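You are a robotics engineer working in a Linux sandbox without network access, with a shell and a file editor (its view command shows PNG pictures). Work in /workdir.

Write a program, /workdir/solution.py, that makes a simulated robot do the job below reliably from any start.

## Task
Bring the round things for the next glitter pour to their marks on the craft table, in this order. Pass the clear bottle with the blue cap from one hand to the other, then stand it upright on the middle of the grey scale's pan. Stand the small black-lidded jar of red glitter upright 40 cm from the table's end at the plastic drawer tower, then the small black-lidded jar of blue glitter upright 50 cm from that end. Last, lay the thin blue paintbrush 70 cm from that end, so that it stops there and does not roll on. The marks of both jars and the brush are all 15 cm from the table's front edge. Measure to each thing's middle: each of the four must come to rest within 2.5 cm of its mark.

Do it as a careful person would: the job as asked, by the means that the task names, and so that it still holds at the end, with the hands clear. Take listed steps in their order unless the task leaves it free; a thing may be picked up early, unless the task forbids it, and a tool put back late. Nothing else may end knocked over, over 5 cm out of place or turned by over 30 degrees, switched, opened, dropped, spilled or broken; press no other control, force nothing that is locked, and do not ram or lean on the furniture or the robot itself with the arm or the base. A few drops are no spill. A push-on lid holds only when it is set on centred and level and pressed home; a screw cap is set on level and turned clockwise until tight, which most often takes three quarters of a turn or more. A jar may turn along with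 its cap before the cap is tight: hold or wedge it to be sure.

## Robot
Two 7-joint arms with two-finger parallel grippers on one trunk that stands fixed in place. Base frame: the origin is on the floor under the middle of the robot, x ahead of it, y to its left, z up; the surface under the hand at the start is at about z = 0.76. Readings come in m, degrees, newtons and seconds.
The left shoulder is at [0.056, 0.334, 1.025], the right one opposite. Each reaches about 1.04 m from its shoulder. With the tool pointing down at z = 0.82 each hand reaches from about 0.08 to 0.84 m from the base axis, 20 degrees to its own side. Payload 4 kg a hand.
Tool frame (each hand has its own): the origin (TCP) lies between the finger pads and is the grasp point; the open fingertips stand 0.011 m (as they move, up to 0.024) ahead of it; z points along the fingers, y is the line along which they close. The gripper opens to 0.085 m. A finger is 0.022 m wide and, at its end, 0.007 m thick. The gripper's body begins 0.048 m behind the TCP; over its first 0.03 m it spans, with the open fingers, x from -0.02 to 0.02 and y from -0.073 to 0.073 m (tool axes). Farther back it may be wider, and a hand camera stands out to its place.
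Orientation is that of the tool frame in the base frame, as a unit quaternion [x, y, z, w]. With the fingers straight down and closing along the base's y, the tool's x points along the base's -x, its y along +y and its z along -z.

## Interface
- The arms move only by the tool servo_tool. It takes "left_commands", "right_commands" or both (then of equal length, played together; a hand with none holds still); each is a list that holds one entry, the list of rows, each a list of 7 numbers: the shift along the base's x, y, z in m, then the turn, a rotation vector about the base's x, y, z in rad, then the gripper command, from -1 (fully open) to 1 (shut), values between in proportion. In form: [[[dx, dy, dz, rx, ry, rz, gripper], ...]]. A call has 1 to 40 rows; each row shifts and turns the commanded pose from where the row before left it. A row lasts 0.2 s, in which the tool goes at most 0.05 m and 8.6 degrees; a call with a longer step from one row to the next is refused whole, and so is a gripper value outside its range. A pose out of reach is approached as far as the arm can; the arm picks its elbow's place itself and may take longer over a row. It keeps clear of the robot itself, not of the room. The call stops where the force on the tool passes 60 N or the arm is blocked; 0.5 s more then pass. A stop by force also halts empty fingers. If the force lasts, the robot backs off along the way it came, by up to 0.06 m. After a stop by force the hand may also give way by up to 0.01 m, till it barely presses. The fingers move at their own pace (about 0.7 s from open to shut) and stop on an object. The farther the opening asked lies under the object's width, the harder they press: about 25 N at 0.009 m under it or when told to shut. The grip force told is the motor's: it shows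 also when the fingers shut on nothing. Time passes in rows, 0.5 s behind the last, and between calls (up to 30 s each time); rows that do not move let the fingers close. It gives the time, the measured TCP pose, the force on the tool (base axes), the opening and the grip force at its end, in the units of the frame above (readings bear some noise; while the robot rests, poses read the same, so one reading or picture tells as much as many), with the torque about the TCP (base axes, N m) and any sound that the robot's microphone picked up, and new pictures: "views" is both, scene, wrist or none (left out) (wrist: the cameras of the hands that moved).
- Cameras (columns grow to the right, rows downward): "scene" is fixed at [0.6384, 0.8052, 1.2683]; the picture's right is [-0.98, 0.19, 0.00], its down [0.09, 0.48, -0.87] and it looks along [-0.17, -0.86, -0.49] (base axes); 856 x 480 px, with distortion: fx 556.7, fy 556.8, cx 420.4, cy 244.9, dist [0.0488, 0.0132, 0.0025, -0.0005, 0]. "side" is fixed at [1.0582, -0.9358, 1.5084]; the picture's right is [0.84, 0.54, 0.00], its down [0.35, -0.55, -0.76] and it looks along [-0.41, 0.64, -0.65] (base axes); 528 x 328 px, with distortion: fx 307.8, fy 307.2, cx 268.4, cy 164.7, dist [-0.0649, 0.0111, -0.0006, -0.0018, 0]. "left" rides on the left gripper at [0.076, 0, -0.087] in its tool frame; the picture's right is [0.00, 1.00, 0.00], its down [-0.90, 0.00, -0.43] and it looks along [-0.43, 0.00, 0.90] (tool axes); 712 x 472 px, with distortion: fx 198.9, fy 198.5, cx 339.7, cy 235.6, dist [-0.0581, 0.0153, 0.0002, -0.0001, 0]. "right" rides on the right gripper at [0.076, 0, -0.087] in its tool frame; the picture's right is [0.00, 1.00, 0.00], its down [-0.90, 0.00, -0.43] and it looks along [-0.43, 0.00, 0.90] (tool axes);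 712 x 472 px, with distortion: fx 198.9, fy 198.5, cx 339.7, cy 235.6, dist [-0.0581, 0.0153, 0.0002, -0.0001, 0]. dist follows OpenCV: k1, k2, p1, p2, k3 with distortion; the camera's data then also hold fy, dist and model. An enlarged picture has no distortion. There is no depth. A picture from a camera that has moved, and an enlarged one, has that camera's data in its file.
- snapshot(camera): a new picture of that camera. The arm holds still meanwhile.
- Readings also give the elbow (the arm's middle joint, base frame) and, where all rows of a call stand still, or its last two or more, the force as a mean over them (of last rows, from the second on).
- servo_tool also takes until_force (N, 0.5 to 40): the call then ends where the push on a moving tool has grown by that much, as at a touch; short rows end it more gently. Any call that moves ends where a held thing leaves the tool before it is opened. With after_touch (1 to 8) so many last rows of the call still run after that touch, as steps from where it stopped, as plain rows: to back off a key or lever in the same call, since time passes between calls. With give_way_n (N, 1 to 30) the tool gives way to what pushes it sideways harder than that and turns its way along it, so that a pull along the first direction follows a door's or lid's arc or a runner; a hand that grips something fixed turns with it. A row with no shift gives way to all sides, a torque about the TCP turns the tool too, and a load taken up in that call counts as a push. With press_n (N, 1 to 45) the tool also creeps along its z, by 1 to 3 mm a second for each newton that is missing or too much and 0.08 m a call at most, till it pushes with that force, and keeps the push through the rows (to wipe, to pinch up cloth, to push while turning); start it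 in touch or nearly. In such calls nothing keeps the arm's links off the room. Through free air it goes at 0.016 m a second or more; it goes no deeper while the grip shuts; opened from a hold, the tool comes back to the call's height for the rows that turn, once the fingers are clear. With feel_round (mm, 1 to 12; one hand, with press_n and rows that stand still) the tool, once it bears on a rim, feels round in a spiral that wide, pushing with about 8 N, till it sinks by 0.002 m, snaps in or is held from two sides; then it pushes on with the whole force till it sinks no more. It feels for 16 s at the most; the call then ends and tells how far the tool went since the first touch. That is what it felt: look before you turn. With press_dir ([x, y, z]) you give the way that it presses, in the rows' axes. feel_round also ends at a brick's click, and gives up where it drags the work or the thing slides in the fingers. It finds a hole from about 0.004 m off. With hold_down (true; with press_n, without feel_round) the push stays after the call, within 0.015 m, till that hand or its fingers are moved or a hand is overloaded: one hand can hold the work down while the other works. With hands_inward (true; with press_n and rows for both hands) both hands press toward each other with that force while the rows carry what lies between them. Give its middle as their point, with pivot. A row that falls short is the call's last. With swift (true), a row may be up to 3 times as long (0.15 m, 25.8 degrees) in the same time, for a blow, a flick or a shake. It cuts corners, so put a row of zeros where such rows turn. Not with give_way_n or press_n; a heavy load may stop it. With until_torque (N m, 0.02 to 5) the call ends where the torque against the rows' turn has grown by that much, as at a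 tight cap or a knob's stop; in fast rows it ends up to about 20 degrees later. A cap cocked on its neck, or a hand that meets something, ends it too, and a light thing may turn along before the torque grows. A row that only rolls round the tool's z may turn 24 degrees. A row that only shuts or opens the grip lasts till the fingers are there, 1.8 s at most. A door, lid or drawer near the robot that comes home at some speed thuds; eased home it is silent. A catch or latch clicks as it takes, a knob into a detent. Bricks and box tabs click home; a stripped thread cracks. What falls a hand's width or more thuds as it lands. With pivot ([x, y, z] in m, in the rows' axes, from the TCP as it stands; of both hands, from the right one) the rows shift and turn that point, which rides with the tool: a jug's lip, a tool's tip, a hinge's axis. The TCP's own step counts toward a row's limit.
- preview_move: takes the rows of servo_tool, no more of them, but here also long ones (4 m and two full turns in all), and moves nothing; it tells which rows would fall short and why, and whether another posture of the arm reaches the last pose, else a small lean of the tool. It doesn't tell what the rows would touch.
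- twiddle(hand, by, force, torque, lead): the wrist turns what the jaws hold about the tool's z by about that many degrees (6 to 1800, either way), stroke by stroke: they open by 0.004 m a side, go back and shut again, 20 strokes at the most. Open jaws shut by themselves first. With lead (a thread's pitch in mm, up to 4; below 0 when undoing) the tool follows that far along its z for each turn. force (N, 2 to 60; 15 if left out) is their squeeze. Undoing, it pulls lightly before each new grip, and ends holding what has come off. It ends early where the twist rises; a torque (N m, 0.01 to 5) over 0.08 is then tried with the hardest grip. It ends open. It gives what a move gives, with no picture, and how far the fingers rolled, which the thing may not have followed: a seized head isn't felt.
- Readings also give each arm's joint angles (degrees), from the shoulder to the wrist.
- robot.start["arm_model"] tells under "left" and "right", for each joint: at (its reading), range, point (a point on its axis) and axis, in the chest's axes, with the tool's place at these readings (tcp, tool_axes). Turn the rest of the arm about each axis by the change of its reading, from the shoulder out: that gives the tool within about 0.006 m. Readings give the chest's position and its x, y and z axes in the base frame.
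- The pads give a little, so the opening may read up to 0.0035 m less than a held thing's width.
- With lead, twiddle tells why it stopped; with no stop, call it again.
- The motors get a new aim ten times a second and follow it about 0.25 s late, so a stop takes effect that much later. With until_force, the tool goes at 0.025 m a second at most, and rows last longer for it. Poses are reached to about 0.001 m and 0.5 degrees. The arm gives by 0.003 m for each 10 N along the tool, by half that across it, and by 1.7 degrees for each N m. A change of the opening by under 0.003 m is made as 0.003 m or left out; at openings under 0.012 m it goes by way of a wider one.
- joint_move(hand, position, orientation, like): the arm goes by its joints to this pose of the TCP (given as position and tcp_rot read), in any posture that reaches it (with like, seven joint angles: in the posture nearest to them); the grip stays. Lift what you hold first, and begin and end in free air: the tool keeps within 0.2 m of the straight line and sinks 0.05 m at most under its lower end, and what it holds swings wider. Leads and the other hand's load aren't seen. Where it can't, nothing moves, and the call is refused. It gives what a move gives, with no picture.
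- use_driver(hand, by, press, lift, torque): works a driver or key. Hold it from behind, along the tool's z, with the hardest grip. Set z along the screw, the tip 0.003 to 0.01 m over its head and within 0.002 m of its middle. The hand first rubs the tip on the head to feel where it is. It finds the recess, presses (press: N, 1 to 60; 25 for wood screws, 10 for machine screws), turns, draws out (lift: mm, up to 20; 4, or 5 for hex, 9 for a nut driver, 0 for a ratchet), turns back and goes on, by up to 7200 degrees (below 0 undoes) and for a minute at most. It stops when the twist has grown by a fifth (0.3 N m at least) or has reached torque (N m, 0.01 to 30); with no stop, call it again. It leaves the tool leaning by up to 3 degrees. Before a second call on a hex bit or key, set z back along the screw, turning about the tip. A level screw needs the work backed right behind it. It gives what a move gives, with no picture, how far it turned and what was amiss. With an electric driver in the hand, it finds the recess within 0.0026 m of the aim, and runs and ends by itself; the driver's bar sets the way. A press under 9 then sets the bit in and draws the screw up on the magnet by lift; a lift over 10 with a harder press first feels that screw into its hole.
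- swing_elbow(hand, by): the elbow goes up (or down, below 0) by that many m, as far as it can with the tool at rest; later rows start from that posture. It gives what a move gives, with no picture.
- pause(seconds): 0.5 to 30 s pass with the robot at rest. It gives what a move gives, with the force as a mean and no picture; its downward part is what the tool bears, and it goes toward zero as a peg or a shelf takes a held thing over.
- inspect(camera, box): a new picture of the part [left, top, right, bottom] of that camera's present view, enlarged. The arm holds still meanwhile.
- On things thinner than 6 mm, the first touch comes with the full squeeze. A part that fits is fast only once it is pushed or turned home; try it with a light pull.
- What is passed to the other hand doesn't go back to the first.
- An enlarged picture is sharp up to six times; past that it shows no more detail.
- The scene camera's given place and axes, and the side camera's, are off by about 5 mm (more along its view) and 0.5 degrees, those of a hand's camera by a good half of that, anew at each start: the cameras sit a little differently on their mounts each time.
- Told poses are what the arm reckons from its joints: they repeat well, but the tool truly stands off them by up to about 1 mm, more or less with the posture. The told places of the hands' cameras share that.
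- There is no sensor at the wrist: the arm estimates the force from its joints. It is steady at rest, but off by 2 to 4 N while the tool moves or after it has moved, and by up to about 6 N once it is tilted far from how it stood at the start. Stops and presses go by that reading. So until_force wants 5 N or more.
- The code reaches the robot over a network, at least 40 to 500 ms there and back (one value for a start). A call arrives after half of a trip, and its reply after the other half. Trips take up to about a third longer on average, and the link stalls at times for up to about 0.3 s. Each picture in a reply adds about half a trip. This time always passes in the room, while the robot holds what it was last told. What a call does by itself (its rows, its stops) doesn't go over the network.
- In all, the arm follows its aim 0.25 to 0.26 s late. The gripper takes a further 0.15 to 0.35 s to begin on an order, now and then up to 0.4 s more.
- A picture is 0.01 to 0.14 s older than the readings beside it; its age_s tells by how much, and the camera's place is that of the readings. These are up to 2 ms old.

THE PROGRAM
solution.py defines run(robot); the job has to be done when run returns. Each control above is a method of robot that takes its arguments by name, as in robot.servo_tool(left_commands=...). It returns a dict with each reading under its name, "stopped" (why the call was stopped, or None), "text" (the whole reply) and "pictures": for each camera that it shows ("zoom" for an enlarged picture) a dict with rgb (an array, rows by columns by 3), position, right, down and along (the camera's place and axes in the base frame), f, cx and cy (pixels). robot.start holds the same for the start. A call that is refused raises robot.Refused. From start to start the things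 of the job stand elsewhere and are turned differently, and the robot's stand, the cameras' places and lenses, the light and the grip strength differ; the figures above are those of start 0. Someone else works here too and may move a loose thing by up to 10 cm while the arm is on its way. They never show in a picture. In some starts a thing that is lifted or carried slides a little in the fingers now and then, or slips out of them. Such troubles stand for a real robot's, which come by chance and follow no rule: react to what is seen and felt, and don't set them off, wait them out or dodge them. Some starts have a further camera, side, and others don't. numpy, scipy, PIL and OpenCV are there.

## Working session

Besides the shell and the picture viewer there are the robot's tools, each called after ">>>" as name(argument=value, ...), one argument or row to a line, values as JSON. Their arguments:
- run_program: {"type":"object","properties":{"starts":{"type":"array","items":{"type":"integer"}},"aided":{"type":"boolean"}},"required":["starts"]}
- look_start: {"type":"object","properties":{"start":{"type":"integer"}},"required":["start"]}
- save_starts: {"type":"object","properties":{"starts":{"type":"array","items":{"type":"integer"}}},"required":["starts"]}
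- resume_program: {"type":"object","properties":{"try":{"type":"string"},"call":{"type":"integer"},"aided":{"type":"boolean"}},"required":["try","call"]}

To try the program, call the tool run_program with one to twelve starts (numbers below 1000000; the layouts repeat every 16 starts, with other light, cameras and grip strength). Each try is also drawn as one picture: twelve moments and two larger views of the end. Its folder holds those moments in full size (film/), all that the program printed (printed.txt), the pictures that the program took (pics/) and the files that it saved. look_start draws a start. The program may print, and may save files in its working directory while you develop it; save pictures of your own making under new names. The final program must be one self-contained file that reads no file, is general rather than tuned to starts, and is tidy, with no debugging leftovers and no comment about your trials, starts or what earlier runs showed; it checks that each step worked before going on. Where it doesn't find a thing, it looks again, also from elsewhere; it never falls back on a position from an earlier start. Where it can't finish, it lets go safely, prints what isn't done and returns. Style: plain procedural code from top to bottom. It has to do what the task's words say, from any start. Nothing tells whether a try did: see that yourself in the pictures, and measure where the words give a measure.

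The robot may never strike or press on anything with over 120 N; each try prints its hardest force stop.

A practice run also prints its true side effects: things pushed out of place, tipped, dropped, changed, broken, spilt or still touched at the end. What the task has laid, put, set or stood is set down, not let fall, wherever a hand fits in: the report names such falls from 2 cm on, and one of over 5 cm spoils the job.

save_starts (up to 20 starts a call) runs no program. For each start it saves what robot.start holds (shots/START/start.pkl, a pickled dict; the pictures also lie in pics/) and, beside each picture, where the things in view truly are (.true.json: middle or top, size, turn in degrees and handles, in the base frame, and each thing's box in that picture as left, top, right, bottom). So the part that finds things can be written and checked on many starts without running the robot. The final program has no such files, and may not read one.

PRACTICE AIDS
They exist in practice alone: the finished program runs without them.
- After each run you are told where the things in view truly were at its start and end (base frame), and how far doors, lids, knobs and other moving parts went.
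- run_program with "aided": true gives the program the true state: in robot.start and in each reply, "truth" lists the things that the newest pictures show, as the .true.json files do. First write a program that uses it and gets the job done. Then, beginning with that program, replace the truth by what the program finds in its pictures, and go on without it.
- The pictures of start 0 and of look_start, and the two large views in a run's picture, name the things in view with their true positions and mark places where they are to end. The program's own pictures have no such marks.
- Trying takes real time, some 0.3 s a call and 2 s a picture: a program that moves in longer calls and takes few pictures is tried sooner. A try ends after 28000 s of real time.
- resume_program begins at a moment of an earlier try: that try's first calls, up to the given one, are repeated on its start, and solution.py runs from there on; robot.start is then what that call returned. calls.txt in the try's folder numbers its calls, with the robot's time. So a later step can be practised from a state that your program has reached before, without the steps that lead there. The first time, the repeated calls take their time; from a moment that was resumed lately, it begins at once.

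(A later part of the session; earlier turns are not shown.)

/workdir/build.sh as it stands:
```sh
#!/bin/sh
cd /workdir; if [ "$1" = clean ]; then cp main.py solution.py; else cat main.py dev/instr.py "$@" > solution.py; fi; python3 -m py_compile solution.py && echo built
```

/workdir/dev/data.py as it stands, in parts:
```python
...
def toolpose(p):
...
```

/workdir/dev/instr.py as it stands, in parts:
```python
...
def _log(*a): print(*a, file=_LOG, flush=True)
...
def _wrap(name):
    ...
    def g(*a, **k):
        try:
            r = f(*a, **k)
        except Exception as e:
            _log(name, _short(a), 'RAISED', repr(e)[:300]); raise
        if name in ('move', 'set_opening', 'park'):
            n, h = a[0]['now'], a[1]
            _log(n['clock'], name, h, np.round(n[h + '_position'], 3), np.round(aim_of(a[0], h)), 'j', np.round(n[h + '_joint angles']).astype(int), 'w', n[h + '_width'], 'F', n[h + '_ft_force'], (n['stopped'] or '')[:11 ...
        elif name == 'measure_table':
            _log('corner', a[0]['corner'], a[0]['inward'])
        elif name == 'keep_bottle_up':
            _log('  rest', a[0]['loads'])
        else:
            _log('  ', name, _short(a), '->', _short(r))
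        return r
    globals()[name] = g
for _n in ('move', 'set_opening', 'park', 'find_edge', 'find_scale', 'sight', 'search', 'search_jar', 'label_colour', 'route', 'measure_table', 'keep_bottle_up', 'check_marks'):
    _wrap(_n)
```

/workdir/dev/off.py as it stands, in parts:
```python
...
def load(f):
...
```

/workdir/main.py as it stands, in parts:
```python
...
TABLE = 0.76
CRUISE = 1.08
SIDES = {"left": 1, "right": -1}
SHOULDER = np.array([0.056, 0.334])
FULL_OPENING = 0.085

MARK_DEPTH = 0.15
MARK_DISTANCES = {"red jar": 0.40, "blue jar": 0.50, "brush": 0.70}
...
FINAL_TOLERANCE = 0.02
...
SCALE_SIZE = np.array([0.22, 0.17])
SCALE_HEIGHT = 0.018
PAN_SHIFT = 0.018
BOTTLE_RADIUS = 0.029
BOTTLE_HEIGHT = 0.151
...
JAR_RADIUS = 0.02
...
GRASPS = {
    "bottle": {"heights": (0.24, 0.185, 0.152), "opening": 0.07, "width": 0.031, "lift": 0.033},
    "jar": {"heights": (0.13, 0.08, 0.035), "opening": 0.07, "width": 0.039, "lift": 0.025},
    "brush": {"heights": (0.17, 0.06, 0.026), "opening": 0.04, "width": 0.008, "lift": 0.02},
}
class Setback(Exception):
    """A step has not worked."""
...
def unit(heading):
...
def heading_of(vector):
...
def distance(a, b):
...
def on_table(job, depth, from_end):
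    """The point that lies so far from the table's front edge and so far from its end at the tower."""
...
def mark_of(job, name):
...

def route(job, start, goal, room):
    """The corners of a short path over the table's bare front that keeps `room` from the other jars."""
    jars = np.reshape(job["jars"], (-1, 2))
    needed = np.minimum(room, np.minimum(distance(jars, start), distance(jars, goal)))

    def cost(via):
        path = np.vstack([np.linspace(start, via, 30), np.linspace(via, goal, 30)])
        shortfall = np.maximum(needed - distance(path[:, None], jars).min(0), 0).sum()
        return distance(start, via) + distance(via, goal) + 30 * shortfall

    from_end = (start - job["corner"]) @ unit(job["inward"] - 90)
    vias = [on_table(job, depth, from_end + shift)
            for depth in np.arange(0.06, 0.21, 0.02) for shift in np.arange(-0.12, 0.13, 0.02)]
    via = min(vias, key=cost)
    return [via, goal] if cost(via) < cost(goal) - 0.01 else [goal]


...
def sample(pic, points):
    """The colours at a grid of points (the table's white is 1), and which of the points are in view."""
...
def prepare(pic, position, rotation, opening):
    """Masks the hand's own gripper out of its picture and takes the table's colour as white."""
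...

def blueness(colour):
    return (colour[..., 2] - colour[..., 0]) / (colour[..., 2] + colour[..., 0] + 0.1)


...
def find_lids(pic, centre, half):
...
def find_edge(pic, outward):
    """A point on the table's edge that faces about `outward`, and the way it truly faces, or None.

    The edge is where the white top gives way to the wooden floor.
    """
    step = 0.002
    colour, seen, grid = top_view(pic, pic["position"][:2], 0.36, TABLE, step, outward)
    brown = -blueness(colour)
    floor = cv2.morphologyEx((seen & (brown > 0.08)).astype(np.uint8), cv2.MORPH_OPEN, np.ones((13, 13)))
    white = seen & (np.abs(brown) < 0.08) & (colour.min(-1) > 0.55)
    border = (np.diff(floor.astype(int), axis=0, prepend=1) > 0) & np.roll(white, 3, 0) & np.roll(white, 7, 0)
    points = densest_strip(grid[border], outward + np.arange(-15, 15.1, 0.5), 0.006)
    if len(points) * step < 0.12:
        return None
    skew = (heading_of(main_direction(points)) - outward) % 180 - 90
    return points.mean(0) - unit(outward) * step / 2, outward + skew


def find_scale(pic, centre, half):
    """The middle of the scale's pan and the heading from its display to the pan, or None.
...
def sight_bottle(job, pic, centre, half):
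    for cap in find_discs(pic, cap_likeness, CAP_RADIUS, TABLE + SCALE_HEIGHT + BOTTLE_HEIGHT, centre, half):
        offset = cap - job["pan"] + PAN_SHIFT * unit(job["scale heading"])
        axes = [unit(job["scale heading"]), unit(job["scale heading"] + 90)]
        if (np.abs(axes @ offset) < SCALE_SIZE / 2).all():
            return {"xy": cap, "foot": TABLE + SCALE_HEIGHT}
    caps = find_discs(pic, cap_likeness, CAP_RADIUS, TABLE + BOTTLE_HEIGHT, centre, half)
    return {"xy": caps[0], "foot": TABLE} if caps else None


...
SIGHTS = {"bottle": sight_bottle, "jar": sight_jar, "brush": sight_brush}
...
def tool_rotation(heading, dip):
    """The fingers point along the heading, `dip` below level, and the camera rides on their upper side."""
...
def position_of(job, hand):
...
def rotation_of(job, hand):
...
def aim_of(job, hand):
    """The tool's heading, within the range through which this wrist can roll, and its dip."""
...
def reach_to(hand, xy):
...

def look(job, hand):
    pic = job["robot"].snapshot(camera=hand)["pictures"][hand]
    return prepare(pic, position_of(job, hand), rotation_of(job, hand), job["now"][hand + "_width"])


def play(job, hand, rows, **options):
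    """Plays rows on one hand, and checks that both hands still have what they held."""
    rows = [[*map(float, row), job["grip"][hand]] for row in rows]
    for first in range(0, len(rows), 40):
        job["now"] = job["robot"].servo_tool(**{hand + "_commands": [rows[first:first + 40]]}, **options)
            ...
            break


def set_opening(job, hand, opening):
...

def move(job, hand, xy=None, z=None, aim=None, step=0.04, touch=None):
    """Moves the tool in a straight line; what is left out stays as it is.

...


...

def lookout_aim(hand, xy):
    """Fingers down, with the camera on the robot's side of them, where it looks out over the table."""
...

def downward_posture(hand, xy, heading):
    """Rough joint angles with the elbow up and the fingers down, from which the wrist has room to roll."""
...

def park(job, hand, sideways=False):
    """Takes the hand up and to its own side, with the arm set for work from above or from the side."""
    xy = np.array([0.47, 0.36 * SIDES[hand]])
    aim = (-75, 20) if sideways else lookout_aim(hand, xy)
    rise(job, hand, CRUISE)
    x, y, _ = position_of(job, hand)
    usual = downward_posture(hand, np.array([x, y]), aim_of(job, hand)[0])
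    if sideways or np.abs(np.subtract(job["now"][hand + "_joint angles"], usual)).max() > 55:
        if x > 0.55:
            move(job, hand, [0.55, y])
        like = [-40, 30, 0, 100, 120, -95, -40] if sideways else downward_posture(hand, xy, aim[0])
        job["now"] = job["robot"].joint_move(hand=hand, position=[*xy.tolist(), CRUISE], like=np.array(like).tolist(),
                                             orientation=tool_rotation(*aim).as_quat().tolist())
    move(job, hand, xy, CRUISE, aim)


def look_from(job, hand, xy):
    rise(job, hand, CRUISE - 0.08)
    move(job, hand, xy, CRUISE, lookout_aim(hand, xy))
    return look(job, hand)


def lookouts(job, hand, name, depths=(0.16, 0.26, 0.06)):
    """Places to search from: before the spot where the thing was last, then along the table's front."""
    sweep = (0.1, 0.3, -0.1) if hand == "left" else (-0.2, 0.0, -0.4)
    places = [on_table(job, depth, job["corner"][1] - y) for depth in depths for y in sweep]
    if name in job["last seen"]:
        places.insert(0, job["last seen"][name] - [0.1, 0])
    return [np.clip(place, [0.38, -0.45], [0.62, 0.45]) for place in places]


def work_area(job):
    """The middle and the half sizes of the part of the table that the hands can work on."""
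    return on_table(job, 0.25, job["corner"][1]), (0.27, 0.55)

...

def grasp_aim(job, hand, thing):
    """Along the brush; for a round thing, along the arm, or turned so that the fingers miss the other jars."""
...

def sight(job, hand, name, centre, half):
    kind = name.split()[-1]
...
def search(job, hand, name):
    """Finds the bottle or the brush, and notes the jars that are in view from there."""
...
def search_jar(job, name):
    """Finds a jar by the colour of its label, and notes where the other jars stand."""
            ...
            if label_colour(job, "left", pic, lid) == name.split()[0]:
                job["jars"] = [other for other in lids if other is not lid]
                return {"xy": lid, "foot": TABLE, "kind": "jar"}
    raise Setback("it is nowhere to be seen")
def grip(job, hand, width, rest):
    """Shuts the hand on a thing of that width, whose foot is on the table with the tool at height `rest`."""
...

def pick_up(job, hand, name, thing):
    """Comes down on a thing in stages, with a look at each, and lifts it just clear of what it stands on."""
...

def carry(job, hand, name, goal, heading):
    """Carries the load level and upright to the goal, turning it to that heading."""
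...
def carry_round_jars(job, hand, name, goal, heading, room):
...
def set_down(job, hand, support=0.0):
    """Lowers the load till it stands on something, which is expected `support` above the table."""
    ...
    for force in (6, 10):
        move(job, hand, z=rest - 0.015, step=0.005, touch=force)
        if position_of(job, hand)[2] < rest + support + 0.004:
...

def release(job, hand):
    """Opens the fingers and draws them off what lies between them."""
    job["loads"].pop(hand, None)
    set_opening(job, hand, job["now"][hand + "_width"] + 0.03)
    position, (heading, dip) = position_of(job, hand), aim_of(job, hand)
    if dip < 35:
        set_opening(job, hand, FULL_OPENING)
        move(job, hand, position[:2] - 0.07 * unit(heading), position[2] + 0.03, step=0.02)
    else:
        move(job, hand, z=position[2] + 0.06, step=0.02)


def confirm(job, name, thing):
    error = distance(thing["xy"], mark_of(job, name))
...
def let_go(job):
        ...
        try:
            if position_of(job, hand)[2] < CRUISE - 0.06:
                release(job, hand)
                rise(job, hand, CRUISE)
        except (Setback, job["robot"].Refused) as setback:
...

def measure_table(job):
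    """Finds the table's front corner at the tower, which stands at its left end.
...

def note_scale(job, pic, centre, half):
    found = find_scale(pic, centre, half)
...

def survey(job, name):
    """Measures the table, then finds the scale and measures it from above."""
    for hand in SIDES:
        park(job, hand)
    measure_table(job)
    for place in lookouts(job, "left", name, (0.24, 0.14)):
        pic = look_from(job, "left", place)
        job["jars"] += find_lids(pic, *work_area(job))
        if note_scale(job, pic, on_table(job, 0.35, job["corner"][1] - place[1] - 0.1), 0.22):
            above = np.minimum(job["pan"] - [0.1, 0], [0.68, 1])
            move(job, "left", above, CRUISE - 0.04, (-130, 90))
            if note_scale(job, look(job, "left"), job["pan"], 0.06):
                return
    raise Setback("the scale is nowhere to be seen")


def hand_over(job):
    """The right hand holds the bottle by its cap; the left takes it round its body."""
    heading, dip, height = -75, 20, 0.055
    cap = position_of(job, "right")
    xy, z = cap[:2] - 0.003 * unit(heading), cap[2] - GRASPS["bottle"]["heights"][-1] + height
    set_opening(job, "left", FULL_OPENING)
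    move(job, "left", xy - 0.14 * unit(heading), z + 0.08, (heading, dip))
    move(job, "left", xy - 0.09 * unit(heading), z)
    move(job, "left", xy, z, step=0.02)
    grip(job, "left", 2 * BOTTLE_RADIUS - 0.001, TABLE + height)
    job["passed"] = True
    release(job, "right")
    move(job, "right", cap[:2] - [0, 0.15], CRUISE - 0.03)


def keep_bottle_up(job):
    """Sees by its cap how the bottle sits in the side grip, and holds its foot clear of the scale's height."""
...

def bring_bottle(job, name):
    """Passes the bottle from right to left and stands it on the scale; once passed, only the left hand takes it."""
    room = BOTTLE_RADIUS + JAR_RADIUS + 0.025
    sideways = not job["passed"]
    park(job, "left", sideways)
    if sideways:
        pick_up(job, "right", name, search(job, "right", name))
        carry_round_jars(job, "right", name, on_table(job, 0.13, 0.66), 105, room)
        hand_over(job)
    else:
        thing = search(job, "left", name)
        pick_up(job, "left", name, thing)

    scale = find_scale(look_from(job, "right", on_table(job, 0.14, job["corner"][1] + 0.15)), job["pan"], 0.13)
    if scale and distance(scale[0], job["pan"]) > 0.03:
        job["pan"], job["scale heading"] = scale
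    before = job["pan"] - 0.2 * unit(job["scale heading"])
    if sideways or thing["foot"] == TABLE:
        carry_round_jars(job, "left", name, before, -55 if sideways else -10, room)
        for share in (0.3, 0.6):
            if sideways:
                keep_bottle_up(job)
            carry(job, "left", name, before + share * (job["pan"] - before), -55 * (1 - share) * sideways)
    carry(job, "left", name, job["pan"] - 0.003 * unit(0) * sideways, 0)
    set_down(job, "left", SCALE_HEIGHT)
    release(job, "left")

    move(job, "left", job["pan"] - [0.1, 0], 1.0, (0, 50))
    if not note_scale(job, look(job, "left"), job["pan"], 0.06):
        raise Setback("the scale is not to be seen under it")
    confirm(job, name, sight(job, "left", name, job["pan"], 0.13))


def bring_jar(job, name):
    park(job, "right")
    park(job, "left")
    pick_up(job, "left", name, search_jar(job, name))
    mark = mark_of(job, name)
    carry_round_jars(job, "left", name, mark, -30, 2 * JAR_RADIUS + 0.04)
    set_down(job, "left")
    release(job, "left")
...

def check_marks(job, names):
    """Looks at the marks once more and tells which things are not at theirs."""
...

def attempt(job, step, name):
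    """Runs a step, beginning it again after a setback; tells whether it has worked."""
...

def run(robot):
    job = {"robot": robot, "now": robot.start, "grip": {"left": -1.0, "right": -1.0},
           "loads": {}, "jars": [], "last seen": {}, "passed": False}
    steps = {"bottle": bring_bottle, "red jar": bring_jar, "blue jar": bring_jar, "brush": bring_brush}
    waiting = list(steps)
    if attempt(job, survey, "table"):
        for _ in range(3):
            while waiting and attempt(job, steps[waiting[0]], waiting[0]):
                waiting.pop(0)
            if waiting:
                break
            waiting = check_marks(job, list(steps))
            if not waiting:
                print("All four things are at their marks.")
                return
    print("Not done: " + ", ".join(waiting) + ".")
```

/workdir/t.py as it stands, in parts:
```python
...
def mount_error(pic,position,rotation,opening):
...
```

```bash
cd /workdir && python3 - <<'E'
s=open('main.py').read()
def between(a,b,new):
    global s
    i=s.index(a); j=s.index(b,i) if b else len(s); s=s[:i]+new+s[j:]
def rep(a,b):
    global s
    assert s.count(a)==1,(a,s.count(a)); s=s.replace(a,b)

rep("CRUISE = 1.08\n","CLEAR_HEIGHT = 1.0\nLOOKOUT_HEIGHT = 1.08\n")
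rep('''def route(job''','''def on_scale(job, xy):
    offset = xy - job["pan"] + PAN_SHIFT * unit(job["scale heading"])
    return (np.abs([offset @ unit(job["scale heading"] + turn) for turn in (0, 90)]) < SCALE_SIZE / 2).all()


def route(job''')
rep('''        offset = cap - job["pan"] + PAN_SHIFT * unit(job["scale heading"])
        axes = [unit(job["scale heading"]), unit(job["scale heading"] + 90)]
        if (np.abs(axes @ offset) < SCALE_SIZE / 2).all():
''','''        if on_scale(job, cap):
''')
rep('''def blueness(colour):''','''def mount_error(pic, position, rotation, opening):
    """How far, in the tool's axes, the camera sits from its told place, judged by the open fingertips."""
    inner, outer, half, tip, out = opening / 2, opening / 2 + 0.007, 0.011, 0.0085, 0.001
    edges = [((half, inner + out, tip), (half, outer - out, tip), (out, 0, out)),
             ((half - out, inner, tip), (out - half, inner, tip), (0, -out, 0)),
             ((half, outer, tip - out), (half, outer, tip - 0.011), (0, out, 0)),
             ((-half, inner, tip - 0.003), (-half, inner, tip - 0.025), (0, -out, 0))]
    rims = [np.vstack([(np.linspace(a, b, 8) + np.multiply(across, normal)) * [1, side, 1]
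                       for a, b, normal in edges for side in (-1, 1)]) for across in (1, -1)]
    error = np.zeros(3)
    for step in (0.001, 0.00025):
        shifts = error + step * (np.indices((21, 21, 21)).reshape(3, -1).T - 10)
        beside, on = (sample(pic, position + rotation.apply(rim) - rotation.apply(shifts)[:, None])[0] for rim in rims)
        contrast = (beside - on).mean((1, 2))
        error = shifts[contrast.argmax()]
    return error if contrast.max() > 0.35 else None


def blueness(colour):''')
rep('''    floor = cv2.morphologyEx((seen & (brown > 0.08)).astype(np.uint8), cv2.MORPH_OPEN, np.ones((13, 13)))
''','''    patches, _ = ndimage.label(ndimage.binary_opening(seen & (brown > 0.08), np.ones((11, 11))))
    floor = (patches > 0) & (np.bincount(patches.ravel())[patches] * step ** 2 > 0.01)
''')
rep("if len(points) * step < 0.12:","if len(points) * step < 0.08:")

between("def look(job, hand):","def play(job",'''def within_easy_reach(hand, xy):
    """The nearest place at which the arm can hold the fingers down, turned any way, at the lookout's height."""
    reach = reach_to(hand, xy)
    return xy - reach * max(1 - 0.58 / np.linalg.norm(reach), 0)


def look(job, hand):
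    pic, rotation = job["robot"].snapshot(camera=hand)["pictures"][hand], rotation_of(job, hand)
    pic = dict(pic, position=pic["position"] + rotation.apply(job["mount errors"][hand]))
    return prepare(pic, position_of(job, hand), rotation, job["now"][hand + "_width"])


''')
between("def move(job","def lookout_aim",'''def try_move(job, hand, xy=None, z=None, aim=None, step=0.04, **options):
    """Moves the tool in a straight line and tells whether it got there; what is left out stays as it is."""
    start, rotation, old = position_of(job, hand), rotation_of(job, hand), aim_of(job, hand)
    goal = np.array([*(start[:2] if xy is None else xy), start[2] if z is None else z])
    new = old if aim is None else np.array(aim)
    lean = (rotation * tool_rotation(*old).inv()).as_rotvec()
    turn = distance(old, new) + np.degrees(np.linalg.norm(lean))
    count = int(max(distance(start, goal) / step, turn / 8)) + 1
    rows = []
    for share in np.arange(1, count + 1) / count:
        turned = Rotation.from_rotvec(lean * (1 - share)) * tool_rotation(*old + share * (new - old))
        rows.append([*(goal - start) / count, *(turned * rotation.inv()).as_rotvec()])
        rotation = turned
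    play(job, hand, rows, **options)
    return (not job["now"]["stopped"] and distance(position_of(job, hand), goal) < 0.008
            and np.degrees((rotation_of(job, hand) * rotation.inv()).magnitude()) < 5)


def move(job, hand, *goal, **options):
    if not try_move(job, hand, *goal, **options):
        raise Setback(f"the {hand} hand has stopped short: {job['now']['stopped'] or 'out of reach'}")


def rise(job, hand, z=CLEAR_HEIGHT):
    if position_of(job, hand)[2] < z - 0.01:
        try_move(job, hand, z=z)
    if position_of(job, hand)[2] < z - 0.04:
        raise Setback(f"the {hand} hand cannot rise")


''')
between("def park(job","def work_area",'''def park(job, hand, sideways=False):
    """Takes the hand up and to its own side, with the arm set for work from above or from the side."""
    xy = np.array([0.47, 0.36 * SIDES[hand]])
    aim = (-75, 20) if sideways else lookout_aim(hand, xy)
    rise(job, hand)
    here = within_easy_reach(hand, position_of(job, hand)[:2])
    if distance(position_of(job, hand), [*here, LOOKOUT_HEIGHT]) > 0.02:
        try_move(job, hand, here, LOOKOUT_HEIGHT)
    usual = downward_posture(hand, here, aim_of(job, hand)[0])
    as_usual = np.abs(np.subtract(job["now"][hand + "_joint angles"], usual)).max() < 55
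    if sideways or not (as_usual and try_move(job, hand, xy, LOOKOUT_HEIGHT, aim)):
        like = SIDEWAYS_POSTURE if sideways else downward_posture(hand, xy, aim[0])
        job["now"] = job["robot"].joint_move(hand=hand, position=[*xy.tolist(), LOOKOUT_HEIGHT],
                                             orientation=tool_rotation(*aim).as_quat().tolist(),
                                             like=[float(angle) for angle in like])
        move(job, hand, xy, LOOKOUT_HEIGHT, aim)


def look_from(job, hand, xy):
    xy = within_easy_reach(hand, xy)
    move(job, hand, xy, LOOKOUT_HEIGHT, lookout_aim(hand, xy))
    return look(job, hand)


def lookouts(job, hand, name, depths=(0.16, 0.26, 0.06)):
    """Places to search from: before the spot where the thing was last, then along the table's front."""
    sweep = (0.1, 0.3, -0.1) if hand == "left" else (-0.2, 0.0, -0.4)
    places = [on_table(job, depth, job["corner"][1] - y) for depth in depths for y in sweep]
    if name in job["last seen"]:
        places.insert(0, job["last seen"][name] - [0.06, 0])
    return [np.maximum(place, [0.38, -0.45]) for place in places]


''')
rep("FULL_OPENING = 0.085\n","FULL_OPENING = 0.085\nSIDEWAYS_POSTURE = [-40, 30, 0, 100, 120, -95, -40]\n")

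between("def grasp_aim","def sight(job",'''def grasp_aim(job, hand, thing, goal):
    """The heading and dip for a grasp from above.

    The brush is taken along its length. For a round thing the tool lies along the arm, unless a
    finger would then meet another jar, and it leans as far as the reach to the thing and its goal needs.
    """
    if thing["kind"] == "brush":
        return thing["heading"] % 180, 90
    along_arm = heading_of(reach_to(hand, thing["xy"]))

    def cost(turn):
        fingers = [thing["xy"] + 0.045 * unit(along_arm + turn + side) for side in (-90, 90)]
        crowding = max([0.05 - distance(finger, jar) for finger in fingers for jar in job["jars"]] + [0])
        return abs(turn) + 5000 * crowding

    turn = min(range(-75, 76, 15), key=cost) if thing["kind"] == "jar" else 0
    reach = max(np.linalg.norm(reach_to(hand, xy)) for xy in (thing["xy"], goal))
    return along_arm + turn, np.interp(reach, [0.62, 0.85], [84, 55])


''')
rep('''                job["jars"] = [other for other in lids if other is not lid]
''','''                job["jars"] = [other for other in job["jars"] + lids if distance(other, lid) > 0.03]
''')
between("def pick_up","def carry(job",'''def pick_up(job, hand, name, thing, goal):
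    """Comes down on a thing in stages, with a look at each, and lifts it just clear of what it stands on."""
    grasp = GRASPS[thing["kind"]]
    heights = grasp["heights"]
    set_opening(job, hand, grasp["opening"])
    move(job, hand, within_easy_reach(hand, thing["xy"]), CLEAR_HEIGHT + 0.02, grasp_aim(job, hand, thing, goal))
    move(job, hand, thing["xy"], CLEAR_HEIGHT)
    stage = 0
    for _ in range(12):
        last = stage == len(heights) - 1
        aimed_at, z = thing["xy"], thing["foot"] + heights[stage]
        caution = {"until_force": 10} if last else {}
        move(job, hand, aimed_at, z, grasp_aim(job, hand, thing, goal), 0.025, **caution)
        thing = sight(job, hand, name, aimed_at, 0.13)
        shift = distance(thing["xy"], aimed_at)
        if last and shift < 0.006:
            grip(job, hand, grasp["width"], TABLE + heights[-1])
            move(job, hand, z=z + grasp["lift"], step=0.012)
            return
        if stage > 0 and shift > 0.006:
            stage = 0
            rise(job, hand, thing["foot"] + heights[0])
        elif shift < 0.02:
            stage += 1
    raise Setback("it does not keep still")


''')
rep("        move(job, hand, z=rest - 0.015, step=0.005, touch=force)","        try_move(job, hand, z=rest - 0.015, step=0.005, until_force=force)")
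between("def release","def confirm",'''def release(job, hand):
    """Opens the fingers and draws them off what lies between them."""
    job["loads"].pop(hand, None)
    position, (heading, dip) = position_of(job, hand), aim_of(job, hand)
    if dip < 35:
        set_opening(job, hand, FULL_OPENING)
        move(job, hand, position[:2] - 0.07 * unit(heading), position[2] + 0.03, step=0.02)
    else:
        set_opening(job, hand, job["now"][hand + "_width"] + 0.03)
        move(job, hand, z=position[2] + 0.06, step=0.02)


''')
rep('''            if position_of(job, hand)[2] < CRUISE - 0.06:
                release(job, hand)
                rise(job, hand, CRUISE)''','''            if position_of(job, hand)[2] < CLEAR_HEIGHT - 0.02:
                release(job, hand)
                rise(job, hand)''')
between("def measure_table","def note_scale",'''def calibrate(job, hand):
    """Finds the error of a hand camera's told place, with the fingers before a pale part of the table."""
    job["mount errors"][hand] = np.zeros(3)
    set_opening(job, hand, FULL_OPENING)
    for y in (0.36, 0.28, 0.2):
        pic = look_from(job, hand, np.array([0.47, y * SIDES[hand]]))
        error = mount_error(pic, position_of(job, hand), rotation_of(job, hand), job["now"][hand + "_width"])
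        if error is not None:
            job["mount errors"][hand] = error
            return


def measure_table(job):
    """Finds the table's front corner at the tower, which stands at its left end."""
    for place in ([0.46, 0.54], [0.46, 0.44], [0.42, 0.64], [0.56, 0.48], [0.46, 0.32]):
        move(job, "left", place, LOOKOUT_HEIGHT, (50, 90))
        pic = look(job, "left")
        front, end = find_edge(pic, 180), find_edge(pic, 90)
        if front and end and abs(front[1] - end[1] - 90) < 5:
            along = unit(front[1] + 90)
            job["corner"], job["inward"] = front[0] + along * ((end[0] - front[0]) @ along), front[1] - 180
            return
    raise Setback("its corner is not to be seen")


''')
between("def survey","def keep_bottle_up",'''def survey(job, name):
    """Calibrates the cameras and measures the table, then finds the scale and measures it from above."""
    for hand in SIDES:
        park(job, hand)
        calibrate(job, hand)
    measure_table(job)
    for place in lookouts(job, "left", name, (0.24, 0.14)):
        pic = look_from(job, "left", place)
        job["jars"] += find_lids(pic, *work_area(job))
        if note_scale(job, pic, on_table(job, 0.35, job["corner"][1] - place[1] - 0.1), 0.22):
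            move(job, "left", within_easy_reach("left", job["pan"] - [0.1, 0]), CLEAR_HEIGHT + 0.04, (-130, 90))
            if note_scale(job, look(job, "left"), job["pan"], 0.06):
                return
    raise Setback("the scale is nowhere to be seen")


def hand_over(job):
    """The right hand holds the bottle by its cap; the left takes it round its body."""
    heading, dip, height = -75, 20, 0.055
    cap = position_of(job, "right")
    xy, z = cap[:2], cap[2] - GRASPS["bottle"]["heights"][-1] + height
    set_opening(job, "left", FULL_OPENING)
    move(job, "left", xy - 0.14 * unit(heading), z + 0.08, (heading, dip))
    move(job, "left", xy - 0.09 * unit(heading), z)
    move(job, "left", xy, z, step=0.02)
    grip(job, "left", 2 * BOTTLE_RADIUS - 0.001, TABLE + height)
    job["passed"] = True
    release(job, "right")
    move(job, "right", xy - [0, 0.15], CLEAR_HEIGHT + 0.04)


''')
between("def bring_bottle","def bring_jar",'''def bring_bottle(job, name):
    """Passes the bottle from right to left and stands it on the scale; once passed, only the left hand takes it."""
    room = BOTTLE_RADIUS + JAR_RADIUS + 0.025
    sideways = not job["passed"]
    park(job, "right")
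    park(job, "left", sideways)
    if sideways:
        meeting = on_table(job, 0.13, 0.66)
        pick_up(job, "right", name, search(job, "right", name), meeting)
        carry_round_jars(job, "right", name, meeting, 105, room)
        hand_over(job)
    else:
        pick_up(job, "left", name, search(job, "left", name), job["pan"])

    if not on_scale(job, position_of(job, "left")[:2]):
        scale = find_scale(look_from(job, "right", on_table(job, 0.16, 0.88)), job["pan"], 0.13)
        if scale and distance(scale[0], job["pan"]) > 0.03:
            job["pan"], job["scale heading"] = scale
        way = unit(job["scale heading"])
        carry_round_jars(job, "left", name, job["pan"] - 0.2 * way, -55, room)
        for short, heading in ((0.14, -38), (0.08, -22)):
            if sideways:
                keep_bottle_up(job)
            carry(job, "left", name, job["pan"] - short * way, heading)
    carry(job, "left", name, job["pan"], 0)
    set_down(job, "left", SCALE_HEIGHT)
    release(job, "left")

    rise(job, "left", TABLE + SCALE_HEIGHT + BOTTLE_HEIGHT + 0.04)
    move(job, "left", job["pan"] - [0.1, 0], CLEAR_HEIGHT, (0, 50))
    if not note_scale(job, look(job, "left"), job["pan"], 0.06):
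        raise Setback("the scale is not to be seen under it")
    confirm(job, name, sight(job, "left", name, job["pan"], 0.13))


''')
rep('''    pick_up(job, "left", name, search_jar(job, name))
    mark = mark_of(job, name)
''','''    mark = mark_of(job, name)
    pick_up(job, "left", name, search_jar(job, name), mark)
''')
rep('''    pick_up(job, "right", name, search(job, "right", name))
    mark = mark_of(job, name)
''','''    mark = mark_of(job, name)
    pick_up(job, "right", name, search(job, "right", name), mark)
''')
between("def check_marks","def attempt",'''STEPS = {"bottle": bring_bottle, "red jar": bring_jar, "blue jar": bring_jar, "brush": bring_brush}


def check_marks(job, _):
    """Looks at all the marks once more; what is not seen at its mark is waiting to be brought again."""
    park(job, "right")
    park(job, "left")
    job["jars"], missing = [], list(STEPS)
    for place in (on_table(job, 0.2, 0.52), on_table(job, 0.28, 0.45), on_table(job, 0.15, 0.65)):
        pic = look_from(job, "left", place)
        things = {name: SIGHTS[name.split()[-1]](job, pic, mark_of(job, name), 0.05) for name in missing}
        missing = [name for name, thing in things.items()
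                   if not thing or distance(thing["xy"], mark_of(job, name)) > FINAL_TOLERANCE]
        if not missing:
            break
    park(job, "left")
    job["waiting"] = missing


''')
between("def run(robot)",None,'''def run(robot):
    job = {"robot": robot, "now": robot.start, "grip": {"left": -1.0, "right": -1.0}, "loads": {},
           "mount errors": {}, "jars": [], "last seen": {}, "passed": False, "waiting": list(STEPS)}
    if attempt(job, survey, "table"):
        for _ in range(3):
            while job["waiting"] and attempt(job, STEPS[job["waiting"][0]], job["waiting"][0]):
                job["waiting"].pop(0)
            if job["waiting"]:
                break
            checked = attempt(job, check_marks, "last look")
            if not job["waiting"]:
                print("All four things are at their marks." if checked else "Not done: the last look at the marks.")
                return
    print("Not done: " + ", ".join(job["waiting"]) + ".")
''')
open('main.py','w').write(s)
t=open('dev/instr.py').read()
t=t.replace("('move', 'set_opening', 'park'):","('try_move', 'set_opening'):").replace("for _n in ('move', 'set_opening', 'park',","for _n in ('try_move', 'set_opening', 'mount_error',").replace("_log(n['clock'], name, h,","_log(n['clock'], name.replace('try_','') + ('' if r is None or r else ' SHORT'), h,").replace("'check_marks')","'check_marks', 'confirm')")
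open('dev/instr.py','w').write(t)
E
grep -n CRUISE main.py; ./build.sh; python3 - <<'E'
import sys; sys.path.insert(0,'/workdir')
from dev.data import *
import main as S
for f in sorted(glob.glob('/workdir/runs/008_start30/pics/*_left.png'))[1:8]:
    p=load(f); q=S.prepare(p,*toolpose(p),.085); print(f[-12:],S.find_edge(q,180),S.find_edge(q,90))
E
```

```text
built
007_left.png (array([0.411772, 0.5009  ]), np.float64(179.78418013075725)) (array([0.51238571, 0.75093571]), np.float64(90.36607937733733))
010_left.png (array([0.40701594, 0.59435362]), np.float64(179.8596114466974)) (array([0.5209    , 0.74852857]), np.float64(89.29080209535024))
013_left.png (array([0.4116, 0.4199]), np.float64(179.83086966723613)) None
016_left.png (array([0.40681892, 0.51342703]), np.float64(179.65060329201913)) (array([0.51873158, 0.749     ]), np.float64(90.0))
018_left.png (array([0.40840103, 0.55137423]), np.float64(180.02713004405211)) (array([0.47391818, 0.75293636]), np.float64(89.85718234786471))
022_left.png (array([0.40534   , 0.58984667]), np.float64(179.48682946213228)) (array([0.5051   , 0.7495241]), np.float64(89.95069112642148))
025_left.png (array([0.41272308, 0.542     ]), np.float64(179.58198593011986)) (array([0.5065 , 0.74995]), np.float64(90.11482573080663))
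```

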